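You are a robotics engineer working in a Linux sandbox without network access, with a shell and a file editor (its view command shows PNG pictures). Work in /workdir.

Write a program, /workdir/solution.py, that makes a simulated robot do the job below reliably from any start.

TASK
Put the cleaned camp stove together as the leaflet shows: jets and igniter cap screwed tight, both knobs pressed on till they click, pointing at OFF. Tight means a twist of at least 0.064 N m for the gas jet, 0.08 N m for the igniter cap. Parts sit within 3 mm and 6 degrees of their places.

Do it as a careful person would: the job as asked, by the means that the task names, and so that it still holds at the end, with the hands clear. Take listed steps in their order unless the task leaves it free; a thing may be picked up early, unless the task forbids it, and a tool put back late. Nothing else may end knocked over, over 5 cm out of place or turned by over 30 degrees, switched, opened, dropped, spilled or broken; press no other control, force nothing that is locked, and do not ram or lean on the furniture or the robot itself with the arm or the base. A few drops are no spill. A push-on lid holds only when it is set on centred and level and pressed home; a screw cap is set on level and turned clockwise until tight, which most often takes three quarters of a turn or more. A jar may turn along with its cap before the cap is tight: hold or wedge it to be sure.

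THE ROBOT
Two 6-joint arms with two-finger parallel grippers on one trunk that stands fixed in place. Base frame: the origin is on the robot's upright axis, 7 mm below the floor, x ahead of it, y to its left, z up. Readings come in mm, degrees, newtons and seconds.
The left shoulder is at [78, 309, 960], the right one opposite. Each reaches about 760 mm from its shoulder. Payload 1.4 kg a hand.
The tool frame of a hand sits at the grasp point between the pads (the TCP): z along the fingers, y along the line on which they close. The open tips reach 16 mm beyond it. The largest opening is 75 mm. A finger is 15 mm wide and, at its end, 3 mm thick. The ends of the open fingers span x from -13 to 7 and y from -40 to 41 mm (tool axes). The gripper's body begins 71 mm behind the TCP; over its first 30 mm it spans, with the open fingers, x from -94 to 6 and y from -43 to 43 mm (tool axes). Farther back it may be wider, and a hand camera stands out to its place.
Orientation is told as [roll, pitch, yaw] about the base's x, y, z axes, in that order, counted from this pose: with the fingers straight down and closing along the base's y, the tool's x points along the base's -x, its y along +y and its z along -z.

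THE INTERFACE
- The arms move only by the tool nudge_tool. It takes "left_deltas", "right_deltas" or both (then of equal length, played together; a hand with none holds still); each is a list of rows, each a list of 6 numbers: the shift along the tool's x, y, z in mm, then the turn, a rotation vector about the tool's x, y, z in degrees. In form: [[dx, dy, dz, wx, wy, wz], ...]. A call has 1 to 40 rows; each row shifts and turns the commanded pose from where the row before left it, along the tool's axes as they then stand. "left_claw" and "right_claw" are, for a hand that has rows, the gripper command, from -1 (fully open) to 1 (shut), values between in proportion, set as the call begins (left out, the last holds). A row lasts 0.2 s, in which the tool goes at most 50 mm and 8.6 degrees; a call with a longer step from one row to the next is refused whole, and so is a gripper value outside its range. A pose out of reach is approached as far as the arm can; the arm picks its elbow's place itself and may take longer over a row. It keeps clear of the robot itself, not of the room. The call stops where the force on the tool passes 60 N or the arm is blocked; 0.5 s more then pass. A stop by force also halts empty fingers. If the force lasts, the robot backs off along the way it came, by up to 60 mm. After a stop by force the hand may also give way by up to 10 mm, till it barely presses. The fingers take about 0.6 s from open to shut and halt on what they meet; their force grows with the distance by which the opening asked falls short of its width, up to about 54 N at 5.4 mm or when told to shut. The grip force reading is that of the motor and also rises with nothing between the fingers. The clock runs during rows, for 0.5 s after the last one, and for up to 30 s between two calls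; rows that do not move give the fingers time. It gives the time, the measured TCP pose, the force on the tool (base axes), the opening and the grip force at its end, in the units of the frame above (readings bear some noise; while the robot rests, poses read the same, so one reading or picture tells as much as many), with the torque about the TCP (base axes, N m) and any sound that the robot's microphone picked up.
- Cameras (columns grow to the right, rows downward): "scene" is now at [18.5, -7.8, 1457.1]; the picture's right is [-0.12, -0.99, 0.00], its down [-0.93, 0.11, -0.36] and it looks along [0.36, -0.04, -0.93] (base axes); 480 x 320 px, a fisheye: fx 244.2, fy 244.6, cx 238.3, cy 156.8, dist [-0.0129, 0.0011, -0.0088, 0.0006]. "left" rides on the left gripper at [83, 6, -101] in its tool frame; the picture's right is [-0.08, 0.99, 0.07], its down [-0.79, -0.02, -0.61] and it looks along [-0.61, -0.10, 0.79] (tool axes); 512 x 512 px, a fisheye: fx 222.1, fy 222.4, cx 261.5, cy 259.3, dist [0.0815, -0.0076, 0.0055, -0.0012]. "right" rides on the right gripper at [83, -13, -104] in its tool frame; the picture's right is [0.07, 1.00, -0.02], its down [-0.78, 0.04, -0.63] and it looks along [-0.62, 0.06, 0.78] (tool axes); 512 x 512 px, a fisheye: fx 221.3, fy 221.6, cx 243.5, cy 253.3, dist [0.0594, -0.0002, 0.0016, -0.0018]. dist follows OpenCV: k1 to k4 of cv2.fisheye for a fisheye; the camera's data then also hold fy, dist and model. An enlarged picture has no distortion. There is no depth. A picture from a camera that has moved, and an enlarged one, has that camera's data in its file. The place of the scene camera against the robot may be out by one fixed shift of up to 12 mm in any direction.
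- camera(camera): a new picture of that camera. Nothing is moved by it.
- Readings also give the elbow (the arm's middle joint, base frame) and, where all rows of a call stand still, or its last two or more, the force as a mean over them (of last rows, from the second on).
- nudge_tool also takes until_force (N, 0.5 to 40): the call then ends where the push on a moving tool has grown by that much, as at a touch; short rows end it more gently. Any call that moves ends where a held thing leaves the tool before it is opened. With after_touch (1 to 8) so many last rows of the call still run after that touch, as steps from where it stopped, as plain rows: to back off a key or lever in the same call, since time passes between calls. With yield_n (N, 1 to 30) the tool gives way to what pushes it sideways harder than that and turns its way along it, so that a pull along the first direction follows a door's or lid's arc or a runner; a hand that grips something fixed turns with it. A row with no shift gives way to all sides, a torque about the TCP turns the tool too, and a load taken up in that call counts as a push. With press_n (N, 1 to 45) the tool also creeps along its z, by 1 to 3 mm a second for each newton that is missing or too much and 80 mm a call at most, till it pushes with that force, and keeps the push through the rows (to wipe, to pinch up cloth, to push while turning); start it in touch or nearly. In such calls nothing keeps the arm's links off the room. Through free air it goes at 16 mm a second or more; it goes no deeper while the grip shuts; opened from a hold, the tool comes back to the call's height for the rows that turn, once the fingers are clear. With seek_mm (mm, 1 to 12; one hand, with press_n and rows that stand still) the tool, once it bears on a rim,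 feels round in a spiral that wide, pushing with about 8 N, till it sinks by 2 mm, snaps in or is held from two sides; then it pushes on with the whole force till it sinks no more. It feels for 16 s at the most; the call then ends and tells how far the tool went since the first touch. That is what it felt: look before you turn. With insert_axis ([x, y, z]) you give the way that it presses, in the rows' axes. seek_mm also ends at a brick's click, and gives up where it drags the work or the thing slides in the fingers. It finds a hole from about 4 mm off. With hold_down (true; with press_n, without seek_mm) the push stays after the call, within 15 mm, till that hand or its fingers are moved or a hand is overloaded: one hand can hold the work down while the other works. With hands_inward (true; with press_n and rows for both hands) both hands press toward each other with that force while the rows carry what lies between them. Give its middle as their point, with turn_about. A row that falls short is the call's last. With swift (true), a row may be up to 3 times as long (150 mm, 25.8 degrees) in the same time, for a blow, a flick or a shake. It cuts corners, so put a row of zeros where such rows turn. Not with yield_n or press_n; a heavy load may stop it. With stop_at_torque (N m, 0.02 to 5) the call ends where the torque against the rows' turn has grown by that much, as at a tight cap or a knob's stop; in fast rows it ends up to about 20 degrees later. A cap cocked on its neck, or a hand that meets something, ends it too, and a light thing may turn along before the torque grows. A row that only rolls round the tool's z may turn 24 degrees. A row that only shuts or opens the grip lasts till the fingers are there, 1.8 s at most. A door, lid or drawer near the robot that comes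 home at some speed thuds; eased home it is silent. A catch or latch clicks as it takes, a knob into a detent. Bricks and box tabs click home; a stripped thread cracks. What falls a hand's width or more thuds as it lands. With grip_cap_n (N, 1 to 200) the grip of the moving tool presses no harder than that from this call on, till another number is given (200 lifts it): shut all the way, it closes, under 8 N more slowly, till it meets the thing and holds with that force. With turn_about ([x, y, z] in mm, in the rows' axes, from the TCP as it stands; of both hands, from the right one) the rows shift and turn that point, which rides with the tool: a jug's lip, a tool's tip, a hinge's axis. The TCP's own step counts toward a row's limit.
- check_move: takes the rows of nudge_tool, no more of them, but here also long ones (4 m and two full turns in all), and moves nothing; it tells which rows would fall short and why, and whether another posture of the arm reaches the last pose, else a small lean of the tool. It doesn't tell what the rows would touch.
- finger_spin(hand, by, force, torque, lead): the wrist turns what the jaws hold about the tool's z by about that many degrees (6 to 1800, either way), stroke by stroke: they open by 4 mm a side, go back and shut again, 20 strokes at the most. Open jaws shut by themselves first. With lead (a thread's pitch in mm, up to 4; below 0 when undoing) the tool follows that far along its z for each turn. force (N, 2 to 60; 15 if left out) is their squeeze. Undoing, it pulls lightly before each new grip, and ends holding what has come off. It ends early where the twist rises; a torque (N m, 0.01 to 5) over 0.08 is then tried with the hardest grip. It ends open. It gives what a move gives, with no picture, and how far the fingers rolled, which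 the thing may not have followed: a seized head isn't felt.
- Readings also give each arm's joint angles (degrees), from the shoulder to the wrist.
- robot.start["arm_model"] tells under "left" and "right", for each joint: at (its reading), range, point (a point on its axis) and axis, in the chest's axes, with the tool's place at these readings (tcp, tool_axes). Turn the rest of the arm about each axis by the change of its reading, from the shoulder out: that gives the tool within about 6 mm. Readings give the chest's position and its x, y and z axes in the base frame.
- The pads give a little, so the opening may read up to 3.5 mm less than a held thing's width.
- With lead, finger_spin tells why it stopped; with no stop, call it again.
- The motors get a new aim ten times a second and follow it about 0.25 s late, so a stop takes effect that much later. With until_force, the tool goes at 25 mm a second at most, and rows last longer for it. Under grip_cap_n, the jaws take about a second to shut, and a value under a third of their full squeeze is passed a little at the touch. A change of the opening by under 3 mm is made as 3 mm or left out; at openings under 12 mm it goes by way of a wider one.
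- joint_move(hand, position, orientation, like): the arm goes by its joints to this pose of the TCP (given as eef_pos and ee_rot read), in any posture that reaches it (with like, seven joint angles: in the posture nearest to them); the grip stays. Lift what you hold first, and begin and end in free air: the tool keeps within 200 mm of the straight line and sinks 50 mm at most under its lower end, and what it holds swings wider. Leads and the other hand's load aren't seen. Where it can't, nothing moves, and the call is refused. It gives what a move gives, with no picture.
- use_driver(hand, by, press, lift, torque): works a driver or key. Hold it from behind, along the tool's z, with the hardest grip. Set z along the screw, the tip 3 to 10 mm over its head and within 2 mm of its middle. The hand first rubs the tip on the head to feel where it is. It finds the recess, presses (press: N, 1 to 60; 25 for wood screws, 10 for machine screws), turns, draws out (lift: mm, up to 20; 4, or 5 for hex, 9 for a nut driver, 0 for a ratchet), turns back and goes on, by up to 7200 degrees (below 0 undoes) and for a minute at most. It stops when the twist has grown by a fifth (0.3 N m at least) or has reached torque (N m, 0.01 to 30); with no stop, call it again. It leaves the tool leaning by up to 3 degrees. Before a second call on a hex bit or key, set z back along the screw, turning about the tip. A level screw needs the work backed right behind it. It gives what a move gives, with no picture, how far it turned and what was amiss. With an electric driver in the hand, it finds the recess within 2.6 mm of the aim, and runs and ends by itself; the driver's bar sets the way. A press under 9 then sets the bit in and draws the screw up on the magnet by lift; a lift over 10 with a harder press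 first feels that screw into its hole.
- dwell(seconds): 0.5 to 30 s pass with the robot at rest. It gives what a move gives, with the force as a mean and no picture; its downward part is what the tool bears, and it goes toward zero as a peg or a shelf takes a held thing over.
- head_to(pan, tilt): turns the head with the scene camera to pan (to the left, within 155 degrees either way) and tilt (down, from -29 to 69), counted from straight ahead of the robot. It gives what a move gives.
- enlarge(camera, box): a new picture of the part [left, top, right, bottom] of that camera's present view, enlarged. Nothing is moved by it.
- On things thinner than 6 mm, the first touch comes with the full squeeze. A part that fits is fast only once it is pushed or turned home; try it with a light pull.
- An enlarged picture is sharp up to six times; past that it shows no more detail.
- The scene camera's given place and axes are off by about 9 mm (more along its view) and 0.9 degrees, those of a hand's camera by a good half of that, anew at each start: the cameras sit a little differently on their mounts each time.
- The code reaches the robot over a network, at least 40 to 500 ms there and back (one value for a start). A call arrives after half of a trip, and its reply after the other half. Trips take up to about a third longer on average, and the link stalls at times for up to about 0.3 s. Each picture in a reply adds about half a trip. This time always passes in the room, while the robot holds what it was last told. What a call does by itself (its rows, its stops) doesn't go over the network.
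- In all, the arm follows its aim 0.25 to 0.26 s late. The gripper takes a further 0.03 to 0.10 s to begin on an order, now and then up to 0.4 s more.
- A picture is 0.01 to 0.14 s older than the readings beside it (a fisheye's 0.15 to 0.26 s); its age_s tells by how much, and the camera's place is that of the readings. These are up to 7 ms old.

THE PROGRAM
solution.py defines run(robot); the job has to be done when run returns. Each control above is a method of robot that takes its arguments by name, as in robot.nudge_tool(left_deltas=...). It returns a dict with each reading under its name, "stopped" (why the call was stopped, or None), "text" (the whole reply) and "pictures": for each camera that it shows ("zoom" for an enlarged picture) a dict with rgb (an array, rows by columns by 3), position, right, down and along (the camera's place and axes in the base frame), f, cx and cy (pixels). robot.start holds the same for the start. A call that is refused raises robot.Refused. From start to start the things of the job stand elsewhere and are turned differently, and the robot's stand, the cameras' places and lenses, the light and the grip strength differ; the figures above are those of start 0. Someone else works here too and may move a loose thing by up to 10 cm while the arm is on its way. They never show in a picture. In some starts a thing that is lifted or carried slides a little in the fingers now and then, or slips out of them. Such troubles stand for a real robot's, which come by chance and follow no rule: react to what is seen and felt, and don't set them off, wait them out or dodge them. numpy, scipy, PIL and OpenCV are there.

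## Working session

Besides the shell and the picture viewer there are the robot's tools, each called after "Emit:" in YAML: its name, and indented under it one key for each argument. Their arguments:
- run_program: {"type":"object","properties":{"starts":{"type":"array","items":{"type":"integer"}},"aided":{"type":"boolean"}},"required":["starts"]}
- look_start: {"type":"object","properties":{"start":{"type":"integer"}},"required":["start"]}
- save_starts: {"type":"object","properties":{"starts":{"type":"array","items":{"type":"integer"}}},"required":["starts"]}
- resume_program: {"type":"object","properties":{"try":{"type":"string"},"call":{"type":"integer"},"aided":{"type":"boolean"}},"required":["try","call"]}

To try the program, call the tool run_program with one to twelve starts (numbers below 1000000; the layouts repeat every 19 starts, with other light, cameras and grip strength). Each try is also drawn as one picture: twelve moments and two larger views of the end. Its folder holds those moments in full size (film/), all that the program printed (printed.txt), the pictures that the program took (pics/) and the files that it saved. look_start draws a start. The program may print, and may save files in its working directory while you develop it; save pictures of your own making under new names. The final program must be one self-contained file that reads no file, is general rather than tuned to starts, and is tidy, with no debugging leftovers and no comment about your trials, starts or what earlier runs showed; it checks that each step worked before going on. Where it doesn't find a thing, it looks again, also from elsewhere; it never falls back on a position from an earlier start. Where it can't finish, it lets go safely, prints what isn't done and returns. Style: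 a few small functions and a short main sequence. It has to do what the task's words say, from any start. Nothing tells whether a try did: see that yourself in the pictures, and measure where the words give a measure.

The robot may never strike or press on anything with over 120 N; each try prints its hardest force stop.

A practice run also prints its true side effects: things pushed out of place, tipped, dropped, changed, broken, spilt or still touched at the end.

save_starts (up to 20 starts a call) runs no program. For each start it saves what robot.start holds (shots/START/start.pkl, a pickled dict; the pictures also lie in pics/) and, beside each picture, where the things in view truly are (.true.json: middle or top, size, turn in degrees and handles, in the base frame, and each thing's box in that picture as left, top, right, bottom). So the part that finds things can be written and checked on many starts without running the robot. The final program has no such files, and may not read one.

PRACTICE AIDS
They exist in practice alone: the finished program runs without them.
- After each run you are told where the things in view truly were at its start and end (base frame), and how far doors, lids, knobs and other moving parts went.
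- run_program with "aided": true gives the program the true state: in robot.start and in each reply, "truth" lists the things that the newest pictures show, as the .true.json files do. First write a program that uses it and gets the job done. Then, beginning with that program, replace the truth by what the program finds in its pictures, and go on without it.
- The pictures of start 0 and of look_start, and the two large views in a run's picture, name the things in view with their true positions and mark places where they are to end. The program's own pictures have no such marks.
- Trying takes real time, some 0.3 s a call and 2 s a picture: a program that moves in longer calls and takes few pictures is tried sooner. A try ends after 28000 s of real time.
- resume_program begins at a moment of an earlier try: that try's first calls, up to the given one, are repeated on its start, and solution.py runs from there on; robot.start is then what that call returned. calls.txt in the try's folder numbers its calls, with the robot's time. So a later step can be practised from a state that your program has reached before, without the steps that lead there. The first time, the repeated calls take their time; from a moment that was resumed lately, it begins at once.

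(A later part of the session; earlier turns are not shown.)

```bash
cd /workdir; wc -l src/*.py; cat dev/t_prof.py
```

```text
   95 src/a_geometry.py
  265 src/b_shapes.py
  175 src/c_vision.py
  262 src/d_arm.py
  214 src/e_survey.py
  408 src/f_handle.py
  166 src/g_job.py
 1585 total
from tools import *
from multiprocessing import Pool
D=pickle.load(open('held.pkl','rb')); P={p.name:p for p in list_parts()}
def setup(x):
    p=P[x['name']]; v=View(loadpic(x['f']),x['eye'],[(hand_shape(round(x['opening'],1)),x['hand']),(STOVE,x['stove'])]+[(P[n].shape,x['stove']@P[n].home) for n in x['done']])
    est=x['stove']@p.home@twist(x['g']); ray=unit(apply(est,(0,0,p.height/2))-at(v.pose)); e=x['stove'][:3,:3]@np.r_[x['g'][:2]-x['t'][:2],0]
    return p,v,shift(*-(e@ray)/(ray[:2]@ray[:2])*ray)@est,ray
def study(name):
    X=[setup(x) for x in D if name in x['name'] and x['stage']=='hover'][:24]+[setup(x) for x in D if name in x['name'] and x['stage']=='LEFT'][:12]
    el=BURNERS[name.split()[0]][4] if 'head' in name else 999
    def groups(pts):
        re_=norm(pts[:,:2]-el,axis=1); ear=(re_<9.6)&(pts[:,2]>12)&(pts[:,2]<19)&((np.abs(re_-9)<.01)|(np.abs(re_-3.8)<.01)); q=pts[:,:2]-el*ear[:,None]; r=norm(q,axis=1)
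        return [(int(e),round(a,1),round(z,2)) for e,a,z in zip(ear,r,pts[:,2])],np.c_[unit(q),0*r]
    sh=X[0][0].shape; circles=sorted(set(groups(sh.edges[sh.edges[:,6]==0,:3])[0])); keys=circles+sorted({(e,r,-1) for e,r,z in circles}); d=np.zeros((len(keys),2)); poses=[x[2] for x in X]
    for blur in (.6,.5,.4,.3,.25,.25,.25,.25):
        H=np.eye(d.size)*4; g=-4*d.ravel(); keep=[]; cnt=np.zeros(len(keys)); tr=np.zeros(len(keys))
        for (p,v,T,ray),Q in zip(X,poses):
            t=Trace(v,sh,Q,blur); ks,rad=groups(t.points); i=np.array([keys.index(k) if k in keys else keys.index((k[0],k[1],-1)) for k in ks])
            t.points=t.points+rad*d[i,:1]+UP*d[i,1:]; piv=apply(Q,(0,0,10)); gap,w,rate=t.match(Q,piv)
            B=np.zeros((len(i),d.size)); B[np.arange(len(i)),2*i]=((rad@Q[:3,:3].T)*rate[:,:3]).sum(1); B[np.arange(len(i)),2*i+1]=rate[:,:3]@Q[:3,2]
            K=np.diag([.1,.1,.1,4,4,1.]); K[:3,:3]+=200*np.outer(ray,ray); c=untwist(about(-piv,Q@inv(T)))
            A=np.linalg.inv((rate.T*w)@rate+K); a=(rate.T*w)@gap-K@c; C=(rate.T*w)@B
            H+=(B.T*w)@B-C.T@A@C; g+=(B.T*w)@gap-C.T@A@a; keep.append((A,a,C,piv)); np.add.at(cnt,i,1); np.add.at(tr,i,w)
        s=np.linalg.solve(H,g); d+=1.2*s.reshape(-1,2)
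        poses=[about(piv,twist(1.2*A@(a-C@s)))@Q for (A,a,C,piv),Q in zip(keep,poses)]
    return name+'\n'+'\n'.join(f'  {k[0]} r{k[1]:5.1f} z{k[2]:5.1f}  dr {x[0]:5.2f} dz {x[1]:5.2f} n {n/len(X):.0f} trust {w/n:.2f}' for k,x,n,w in zip(keys,d,cnt,tr) if n>len(X)/2)
if __name__=='__main__':
    print(*Pool(2).map(study,sys.argv[1:]),sep='\n')
```

```bash
cd /workdir; cat src/a_geometry.py src/b_shapes.py src/c_vision.py
```

```text
"""Put the camp stove together in the order of its leaflet.

The scene camera finds the stove and the parts. Each hand camera then fits
known outlines to its pictures, first to calibrate the soft arm against the
stove, then to guide each part into its place. Lengths are in mm, angles in
degrees, and a pose is a 4 x 4 matrix in the base frame.
"""
from contextlib import suppress
from dataclasses import dataclass
from functools import cached_property, lru_cache
from itertools import accumulate, product

import cv2
import numpy as np
from scipy.optimize import least_squares
from scipy.spatial import ConvexHull, KDTree
from scipy.spatial.transform import Rotation

RANDOM = np.random.default_rng(0)
norm = np.linalg.norm


class Trouble(Exception):
    """A step did not work."""


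# ---------------------------------------------------------------- geometry

UP = np.array([0.0, 0.0, 1.0])
FINGERS_DOWN = np.diag([-1.0, 1.0, -1.0, 1.0])


def unit(v):
    return v / np.maximum(norm(v, axis=-1, keepdims=True), 1e-12)


def wrap(angle, period=360):
    return (angle + period / 2) % period - period / 2


def shift(x=0, y=0, z=0):
    pose = np.eye(4)
    pose[:3, 3] = x, y, z
    return pose


def twist(six):
    """The pose, or poses, for a shift followed by a rotation vector."""
    six = np.array(six, float)
    pose = np.zeros(six.shape[:-1] + (4, 4))
    pose[..., :3, :3] = Rotation.from_rotvec(six[..., 3:], degrees=True).as_matrix()
    pose[..., :3, 3] = six[..., :3]
    pose[..., 3, 3] = 1
    return pose


def untwist(pose):
    return np.r_[pose[:3, 3], Rotation.from_matrix(pose[:3, :3]).as_rotvec(degrees=True)]


def spin(yaw):
    return twist([0, 0, 0, 0, 0, yaw])


def inv(pose):
    return np.linalg.inv(pose)


def apply(pose, points):
    return np.asarray(points) @ pose[:3, :3].T + pose[:3, 3]


def at(pose):
    return pose[..., :3, 3]


def about(point, motion):
    """The motion carried out about a point instead of the origin."""
    return shift(*point) @ motion @ shift(*-point)


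def bearing(v):
    return np.degrees(np.arctan2(v[1], v[0]))


def yaw_of(pose):
    return bearing(pose[:, 0])


def tilt_of(pose):
    return np.degrees(np.arccos(np.clip(pose[..., 2, 2], -1, 1)))


def levelled(pose):
    return shift(*at(pose)) @ spin(yaw_of(pose))
# ------------------------------------------------------------------ shapes

# Weights on log RGB that give more on a thing than beside it. Pale things are told by their edges alone.
BLACK, BRASS, PALE = (-0.7, -0.7, -0.7), (2.0, 2.0, -4.0), None
RED, GREEN = (2.5, -2.5, 0.0), (-4.0, 5.0, -1.0)


class Shape:
    """A rigid thing as a camera sees it: edges to look for, solids that hide them.

    An edge sample is a point, a direction and a radius. With a radius the edge
    is round, and its outline lies that far beside the point.
    """

    def __init__(self, tint, pitch=2.0):
        self.tint, self.pitch = tint, pitch
        self.edges = np.zeros((0, 7))
        self.solids = []

    def _add(self, points, direction, radius=0):
        for side in {radius, -radius}:
            rows = np.c_[points, np.broadcast_to(direction, points.shape), np.full(len(points), side)]
            self.edges = np.r_[self.edges, rows]

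    def _spaced(self, length, least):
        count = max(least, int(length / self.pitch))
        return (np.arange(count) + 0.5) / count

    def line(self, a, b, radius=0):
        step = np.subtract(b, a)
        self._add(a + np.outer(self._spaced(norm(step), 2), step), unit(step), radius)

    def loop(self, corners, radius=0):
        for a, b in zip(corners, np.roll(corners, -1, axis=0)):
            self.line(a, b, radius)
        return self

    def solid(self, corners, section=None):
        planes = np.unique(ConvexHull(corners).equations.round(5), axis=0)
        self.solids.append((planes, section))

    def prism(self, low, high):
        """A convex body between two loops of corners."""
        self.loop(low)
        self.loop(high)
        for a, b in zip(low, high):
            self.line(a, b)
        self.solid(np.r_[low, high])
        return self

    def block(self, low, high, radius=0, yaw=0):
        """A box between two corners, with edges rounded by the radius."""
        (x0, y0, z0), (x1, y1, z1) = np.add(low, radius), np.subtract(high, radius)
        low, high = (apply(spin(yaw), [(x0, y0, z), (x1, y0, z), (x1, y1, z), (x0, y1, z)]) for z in (z0, z1))
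        self.loop(low, radius)
        self.loop(high, radius)
        for a, b in zip(low, high):
            self.line(a, b, radius)
        ball = radius * unit(np.array(list(product((-1, 0, 1), repeat=3))))
        self.solid((np.r_[low, high][:, None] + ball).reshape(-1, 3))
        return self

    def turned(self, profile, x=0, y=0):
        """An upright body of revolution with a section of (radius, height) corners."""
        for r, z in profile:
            if r:
                a = 2 * np.pi * self._spaced(2 * np.pi * r, 10)
                self._add(np.c_[x + r * np.cos(a), y + r * np.sin(a), z + 0 * a], np.c_[-np.sin(a), np.cos(a), 0 * a])
        for (r0, z0), (r1, z1) in zip(profile, profile[1:]):
            if r0 == r1 and z1 > z0:
                self.line((x, y, z0), (x, y, z1), r0)
        (_, z0), (r, z1) = np.min(profile, axis=0), np.max(profile, axis=0)
        section = np.zeros((int(20 * (z1 - z0)) + 2, int(30 * r)), np.uint8)
        cv2.fillPoly(section, [np.int32(np.round(20 * np.subtract(profile, (0, z0))))], 1)
        section = cv2.erode(section, np.ones((5, 5))) > 0
        self.solid(list(product((x - r, x + r), (y - r, y + r), (z0, z1))), (section, (x, y, z0)))
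        return self

    def hides(self, points, eye, behind=0.0):
        """Which lines of sight meet a solid, from so far behind their point on."""
        length, way = norm(eye - points, axis=1), unit(eye - points)
        hidden = np.zeros(len(points), bool)
        for planes, section in self.solids:
            rate = way @ planes[:, :3].T + 1e-9
            cross = -(points @ planes[:, :3].T + planes[:, 3] + 0.1) / rate
            enter = np.maximum(np.where(rate < 0, cross, -np.inf).max(axis=1), -behind)
            leave = np.minimum(np.where(rate > 0, cross, np.inf).min(axis=1), length)
            met = np.flatnonzero(enter < leave)
            if section:
                table, foot = section
                steps = np.linspace(enter[met], leave[met], 24)
                x, y, z = (20 * (points[met] - foot + steps[..., None] * way[met])).T
                met = met[table[z.astype(int), np.hypot(x, y).astype(int)].any(axis=1)]
            hidden[met] = True
        return hidden

    def outline(self, eye):
        """Points and directions of the edges that can be seen from the eye."""
        points, ways, radii = self.edges[:, :3], self.edges[:, 3:6], self.edges[:, 6]
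        aside = np.cross(ways, points - eye)
        points = points + radii[:, None] * unit(aside + radii[:, None] * unit(np.cross(ways, aside)))
        seen = ~self.hides(points, eye, 2.0 * (radii != 0))
        return points[seen], ways[seen]

    @cached_property
    def skin(self):
        """Points on the surface, to keep clear of."""
        points, ways, radii = self.edges[:, :3], self.edges[:, 3:6], self.edges[:, 6:]
        return np.unique(np.concatenate([points + radii * np.cross(ways, axis) for axis in np.eye(3)]), axis=0)

    @cached_property
    def bounds(self):
        return self.skin.min(axis=0), self.skin.max(axis=0)

    def overlaps(self, points):
        """Whether the box round the points meets the box round the shape."""
        return (self.bounds[0] < points.max(axis=0)).all() and (points.min(axis=0) < self.bounds[1]).all()

    def distance(self, points):
        """How far the nearest of the points stays outside the solids."""
        return min((points @ planes[:, :3].T + planes[:, 3]).max(axis=1).min() for planes, _ in self.solids)


# The stove's frame lies on its steel plate between the burners: x to the large burner, y to the back.
BURNER_X, PANEL_Y, PEG = 82.0, -106.0, 54.2
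TABLE_Z, TRAY_Z, LEAFLET_Z = -50.0, -45.3, 98.0
BURNERS = {  # x, radius of the parts, of the well's bore and of the head's bore, offset of the electrode
    "small": (-BURNER_X, 23.5, 17.5, 12.6, 22.5),
    "large": (BURNER_X, 29.0, 21.5, 16.6, 26.3),
}


def pin(radius, height, chamfer):
    return [(0, 0), (radius, 0), (radius, height - chamfer), (radius - chamfer, height), (0, height)]


def stove_shape():
    stove = Shape(GREEN, 4.0).block((-165, -134.8, -44.5), (165, 72.2, -0.4), 4.0)
    stove.loop([(-158, -72.9, 0), (158, -72.9, 0), (158, 69.2, 0), (-158, 69.2, 0)])
    stove.pitch = 2.5
    for x, _, well, _, electrode in BURNERS.values():
        stove.turned([(well + 3.85, 0), (well + 3.85, 8.1), (well + 1.5, 8.1), (well, 6.6), (well, 0)], x)
        stove.turned([(0, 0), (5.9, 0), (5.9, 4.2), (2.9, 4.2), (2.9, 10.1), (2, 11), (0, 11)], x)
        stove.turned(pin(2.5, 26, 1.7), x + electrode, electrode)
        stove.turned(pin(3, 11.7, 1), x, PANEL_Y)
        for dx, dy in product((-PEG, PEG), repeat=2):
            stove.turned(pin(4, 9.1, 2.5), x + dx, dy)
    return stove.turned(pin(9, 8.9, 1), 0, PANEL_Y)


def head_shape(radius, well, bore, electrode):
    spigot = well - 0.5
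    head = Shape(PALE).turned(
        [(bore, 0), (spigot, 0), (spigot, 8), (radius, 8), (radius, 21), (bore + 1.5, 21), (bore, 19.5)])
    return head.turned([(3.8, 12.5), (9, 12.5), (9, 18), (3.8, 18)], electrode, electrode)


def ring_shape(radius, bore):
    spigot = bore - 0.5
    return Shape(BRASS).turned([(8.2, 0), (spigot, 0), (spigot, 6.3), (radius, 6.3), (radius, 16),
                                (13.2, 16), (13.2, 20.5), (11.7, 22), (8.2, 22)])


def cap_shape(radius):
    return Shape(BLACK).turned([(0, 0), (radius, 0), (radius, 12), (0, 15.5)])


def support_shape():
    support = Shape(BLACK, 3.0)
    for yaw in range(0, 360, 90):
        support.block((59.3, -65, 0), (65, 65, 8), yaw=yaw)
        support.block((56.5, -2.5, 8), (65, 2.5, 41), yaw=yaw)
        support.block((33.6, -2.5, 40), (65, 2.5, 54), yaw=yaw)
    return support


def tray_walls_shape():
    walls = Shape(PALE, 4.0)
    for yaw, (x, y) in zip(range(0, 360, 90), 2 * [(175, 125), (125, 175)]):
        walls.block((x - 3, -y, 0), (x, y, 14.5), yaw=yaw)
    return walls


ARROW = np.array([(-4, 2, 27), (4, 2, 27), (0, 15, 27)])


def knob_shape():
    knob = Shape(BLACK, 1.5).turned(pin(17, 13, 2)).block((-6, -16, 9), (6, 16, 27), 2.3)
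    knob.pitch = 0.7
    knob.loop(ARROW)
    return knob


def finger_sections(opening, side):
    """Three loops of corners across a finger, from its tip to its root, in the tool's frame."""
    for z, thickness in ((16, 2.6), (-12, 7.1), (-66, 28.6)):
        front, back, y = 7 + 0.023 * (16 - z), -6.9 - 0.7 * (16 - z), opening / 2 + 0.25
        yield [(front, side * y, z), (front, side * (y + thickness), z),
               (back, side * (y + thickness), z), (back, side * y, z)]


@lru_cache(None)
def hand_shape(opening, filled=False):
    """The gripper in the tool's frame; filled, with the room that the fingers sweep as they shut."""
    hand = Shape(BLACK, 1.5)
    fingers = np.array([list(finger_sections(opening, side)) for side in (-1, 1)])
    for pieces in (fingers[:, :2], fingers[:, 1:]):
        if filled:
            hand.solid(pieces.reshape(-1, 3))
        else:
            hand.prism(*pieces[0]).prism(*pieces[1])
    hand.solid(list(product((-94, 14), (-62, 62), (-130, -66))))
    return hand


STOVE = stove_shape()
PANEL = Shape(GREEN, 5.0).block((-164, -134, -1), (164, -73, 0))
LEAFLET = Shape(PALE, 8.0).loop([(0, -219, 0), (0, 219, 0), (124, 219, 280), (124, -219, 280)])
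TRAY = Shape(PALE, 6.0).loop([(-175, -125, 14), (175, -125, 14), (175, 125, 14), (-175, 125, 14)])
TRAY_WALLS = tray_walls_shape()


KINDS = {  # in the leaflet's order; see Part for the columns
    "gas jet": (16, 6, 7, 2.4, 0),
    "burner head": (21, 6, 14, -0.5, 360),
    "flame ring": (22, 9, 7, -0.5, 0),
    "burner cap": (15.5, 4, 6, -0.5, 0),
    "pan support": (54, 28, 10, -0.5, 90),
    "igniter cap": (20, 6, 9, 5.4, 0),
    "gas knob": (27, 4, 12, 1.9, 360),
}
TIGHT = {"gas jet": 0.064, "igniter cap": 0.08}  # N m


class Part:
    def __init__(self, kind, side, shape, radius, home):
        self.kind, self.name, self.shape, self.radius = kind, f"{side} {kind}".strip(), shape, radius
        self.home = home  # its place in the stove's frame
        (self.height,
         grip_height,  # of the fingertips over its underside
         self.entry,  # how far over its home it first meets the stove
         self.rest,  # how far over its home it rests before it is fastened
         self.period,  # the turn after which it looks the same; 0 for a round part
         ) = KINDS[kind]
        by_prong = kind == "pan support"
        self.grip_point = np.array([-49 if by_prong else 0, 0, grip_height])
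        self.grip_width = 7 if by_prong else 2 * radius
        self.weight = 3.3 if by_prong else 0
        self.screwed = kind in TIGHT
        self.pose, self.arm, self.done = None, None, False


def list_parts():
    """The parts, in the leaflet's order."""
    parts = [Part("igniter cap", "", Shape(RED, 1.5).turned(pin(12.75, 20, 2)), 12.75, shift(0, PANEL_Y))]
    for side, (x, radius, well, bore, electrode) in BURNERS.items():
        parts += [
            Part("gas jet", side, Shape(BRASS, 1.0).turned(pin(6.85, 16, 2)), 6.85, shift(x, 0, 4.2)),
            Part("burner head", side, head_shape(radius, well, bore, electrode), radius, shift(x)),
            Part("flame ring", side, ring_shape(radius, bore), radius, shift(x, 0, 14.7)),
            Part("burner cap", side, cap_shape(radius), radius, shift(x, 0, 30.7)),
            Part("pan support", side, support_shape(), 65, shift(x)),
            Part("gas knob", side, knob_shape(), 17, shift(x, PANEL_Y)),
        ]
    return sorted(parts, key=lambda part: list(KINDS).index(part.kind))
# ------------------------------------------------------------------ vision

class View:
    """A picture with its lens, its camera's pose and the things that block its sight."""

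    def __init__(self, picture, pose, blockers=()):
        self.pose, self.blockers = pose, list(blockers)
        self.focal = np.float32([picture["f"], picture.get("fy", picture["f"])])
        self.centre = np.float32([picture["cx"], picture["cy"]])
        self.fisheye = picture.get("model") == "fisheye"
        self.warp = np.float32([*picture["dist"][::-1], 1]) if self.fisheye else None
        self.rgb = cv2.GaussianBlur(np.float32(picture["rgb"]), (0, 0), 0.6 if self.fisheye else 0.9)

    def lens(self, local):
        """The pixels of points in the camera's frame."""
        if not self.fisheye:
            return local[..., :2] / np.maximum(local[..., 2:], 1) * self.focal + self.centre
        off_axis = np.hypot(local[..., :1], local[..., 1:2]) + 1e-6
        angle = np.arctan2(off_axis, local[..., 2:])
        angle = np.where(angle < 1.08, angle * np.polyval(self.warp, angle ** 2), 9)
        return local[..., :2] / off_axis * angle * self.focal + self.centre

    def project(self, points):
        return self.lens(apply(inv(self.pose), points))

    def covers(self, pixels):
        rows, columns = self.rgb.shape[:2]
        u, v = pixels[..., 0], pixels[..., 1]
        return (u > 3) & (v > 3) & (u < columns - 4) & (v < rows - 4)

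    def blocked(self, points):
        hidden = np.zeros(len(points), bool)
        for shape, pose in self.blockers:
            ends = apply(inv(pose), np.r_[points, [at(self.pose)]])
            if shape.overlaps(ends):
                hidden |= shape.hides(ends[:-1], ends[-1])
        return hidden


def camera_pose(picture):
    pose = shift(*picture["position"])
    pose[:3, :3] = Rotation.from_matrix(np.c_[picture["right"], picture["down"], picture["along"]]).as_matrix()
    return pose


def lookup(image, pixels):
    return cv2.remap(image, np.float32(pixels), None, cv2.INTER_LINEAR, borderMode=cv2.BORDER_REPLICATE)


def straddle(view, shape, poses, margin, rim_only):
    """Pixels so far inside and outside the shape's edges, and whether the picture has them, for batches of poses."""
    middle = poses[len(poses) // 2]
    eye = apply(inv(middle), at(view.pose))
    points, ways = shape.outline(eye)
    aside = margin * unit(np.cross(ways, points - eye))
    if rim_only:
        aside *= np.subtract(*(shape.hides(points + way, eye, np.inf) for way in (aside, -aside)), dtype=int)[:, None]
    chosen = np.flatnonzero(aside.any(axis=1))
    chosen = chosen[::1 + len(chosen) // 120]
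    probes = np.float32(np.r_[(points + aside)[chosen], (points - aside)[chosen]])
    for batch in np.array_split(np.float32(inv(view.pose) @ poses), 1 + len(poses) // 2000):
        pixels = view.lens(probes @ batch[:, :3, :3].transpose(0, 2, 1) + batch[:, None, :3, 3])
        inside, outside = np.split(pixels, 2, axis=1)
        yield inside, outside, view.covers(inside) & view.covers(outside)


def contrast(view, shape, poses, margin):
    """For each pose, how well the picture shows the shape's tint inside its outline and not outside (-1 to 1)."""
    tint = np.log(view.rgb + 12) @ np.float32(shape.tint)
    return np.concatenate([(seen * np.tanh(lookup(tint, inside) - lookup(tint, outside))).mean(axis=1)
                           for inside, outside, seen in straddle(view, shape, poses, margin, True)])


def alignment(view, shape, poses, margin):
    """For each pose, how well the picture's edges run along the shape's (-1 to 1)."""
    down, right = np.gradient(np.log(view.rgb + 12), axis=(0, 1))
    grain = ((right + 1j * down) ** 2).sum(axis=2)
    grain = np.float32(np.dstack([grain.real, grain.imag]) / (np.abs(grain)[..., None] + 0.001))
    grain = cv2.GaussianBlur(grain, (0, 0), margin / 4)
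    return np.concatenate([(seen * (lookup(grain, (inside + outside) / 2) @ (1, 1j))
                            * (unit(inside - outside) @ (1, -1j)) ** 2).real.mean(axis=1)
                           for inside, outside, seen in straddle(view, shape, poses, margin, False)])


def sweep(view, shape, pose, reach, step, yaws=(0,), margin=None, count=1, allowed=None):
    """The likeliest poses of a shape within reach of a pose, on the level, as (score, pose)."""
    line = np.arange(-(reach // step), reach // step + 1) * step
    moves = np.array([(x, y, 0) for x in line for y in line])
    if allowed:
        moves = moves[allowed(at(pose) + moves)]
    found = []
    for yaw in yaws:
        poses = np.tile(about(at(pose), spin(yaw)) @ pose, (len(moves), 1, 1))
        poses[:, :3, 3] += moves
        scores = (contrast if shape.tint else alignment)(view, shape, poses, margin or step)
        for _ in range(count):
            best = scores.argmax()
            found.append((scores[best], poses[best].copy()))
            scores[norm(moves - moves[best], axis=1) < 20] = -1
    kept = []
    for score, pose in sorted(found, key=lambda item: -item[0]):
        if all(norm(at(pose) - at(other)) >= 20 for _, other in kept):
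            kept.append((score, pose))
    return kept[:count]


class Trace:
    """The picture's edges near a shape's outline, found along the outline's normals."""

    def __init__(self, view, shape, pose, blur):
        points, ways = shape.outline(apply(inv(pose), at(view.pose)))
        world, ways = apply(pose, points), ways @ pose[:3, :3].T
        aside = 0.6 * unit(np.cross(ways, world - at(view.pose)))
        seen = view.covers(view.project(world))
        seen[seen] = ~(view.blocked((world + aside)[seen]) | view.blocked((world - aside)[seen]))
        self.view, self.points, world = view, points[seen], world[seen]
        if not seen.any():
            return
        self.pixels = view.project(world)
        self.normals = unit(view.project(world + 0.05 * ways[seen]) - self.pixels)[:, ::-1] * (1, -1)
        per_mm = view.focal[0] / np.median(norm(world - at(view.pose), axis=1))
        self.blur = max(blur * per_mm, 0.7 if view.fisheye else 1.0)
        self.offsets, self.strengths = self._peaks(int(3 * self.blur) + 3)

    def _peaks(self, reach):
        steps = np.arange(-reach, reach + 1)
        line = self.pixels[:, None] + steps[:, None] * self.normals[:, None]
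        along = 1.2 * self.normals[:, None, ::-1] * (1, -1)
        colour = sum(lookup(self.view.rgb, line + k * along) for k in (-1, 0, 1)) / 3
        slope = norm(colour[:, 2:] - colour[:, :-2], axis=2)
        a, b, c = slope[:, :-2], slope[:, 1:-1], slope[:, 2:]
        strength = np.maximum((b > a) * (b >= c) * b / (colour[:, 2:-2].mean(axis=2) + 20) - 0.06, 0)
        offsets = steps[2:-2] + np.clip((a - c) / np.minimum(2 * (a - 2 * b + c), -1e-6), -0.5, 0.5)
        return offsets, strength / (strength + 0.3)

    def match(self, pose, pivot):
        """Each point's way to its edge in blur widths, the trust in it, and its rate with the pose."""
        world = apply(pose, self.points)
        pixels = self.view.project(world)
        gaps = (self.offsets - ((pixels - self.pixels) * self.normals).sum(axis=1, keepdims=True)) / self.blur
        shares = self.strengths * np.exp(-gaps ** 2 / 2)
        total = shares.sum(axis=1) + 1e-9
        rate = np.stack([((self.view.project(world + 0.01 * axis) - pixels) * self.normals).sum(axis=1)
                         for axis in np.eye(3)], axis=1) / (0.01 * self.blur)
        rate[norm(rate, axis=1) > 1e3] = 0
        return (shares * gaps).sum(axis=1) / total, total / (total + 0.15), \
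            np.c_[rate, np.radians(np.cross(world - pivot, rate))]


def fit(views, shape, pose, spread, blurs, pivot=None, start=None):
    """Settle a shape on the pictures' edges. Gives its pose and the share of its outline that was found.

    The pose is expected within the spread (shift, then turn about the pivot); blurs are the search widths in mm.
    """
    pivot = at(pose) if pivot is None else pivot
    stiffness = np.diag(4 / np.square(spread, dtype=float))
    change = np.zeros(6) if start is None else untwist(about(-pivot, start @ inv(pose)))
    for blur in blurs:
        traces = [Trace(view, shape, about(pivot, twist(change)) @ pose, blur) for view in views]
        traces = [trace for trace in traces if len(trace.points)]
        if not traces:
            return pose, 0.0
        for _ in range(5):
            matches = [trace.match(about(pivot, twist(change)) @ pose, pivot + change[:3]) for trace in traces]
            gap, trust, rate = map(np.concatenate, zip(*matches))
            weighted = rate.T * trust
            change += 1.3 * np.linalg.solve(weighted @ rate + stiffness, weighted @ gap - stiffness @ change)
    return about(pivot, twist(change)) @ pose, trust.sum() / (len(trust) + 5)


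def hunt(views, shape, pose, spread, blurs, pivot=None, tries=12):
    """The best of several fits that begin at random places within the spread."""
    pivot = at(pose) if pivot is None else pivot
    starts = [None] + [about(pivot, twist(0.8 * RANDOM.normal(size=6) * spread)) @ pose for _ in range(tries - 1)]
    return max((fit(views, shape, pose, spread, blurs, pivot, start) for start in starts), key=lambda item: item[1])
```

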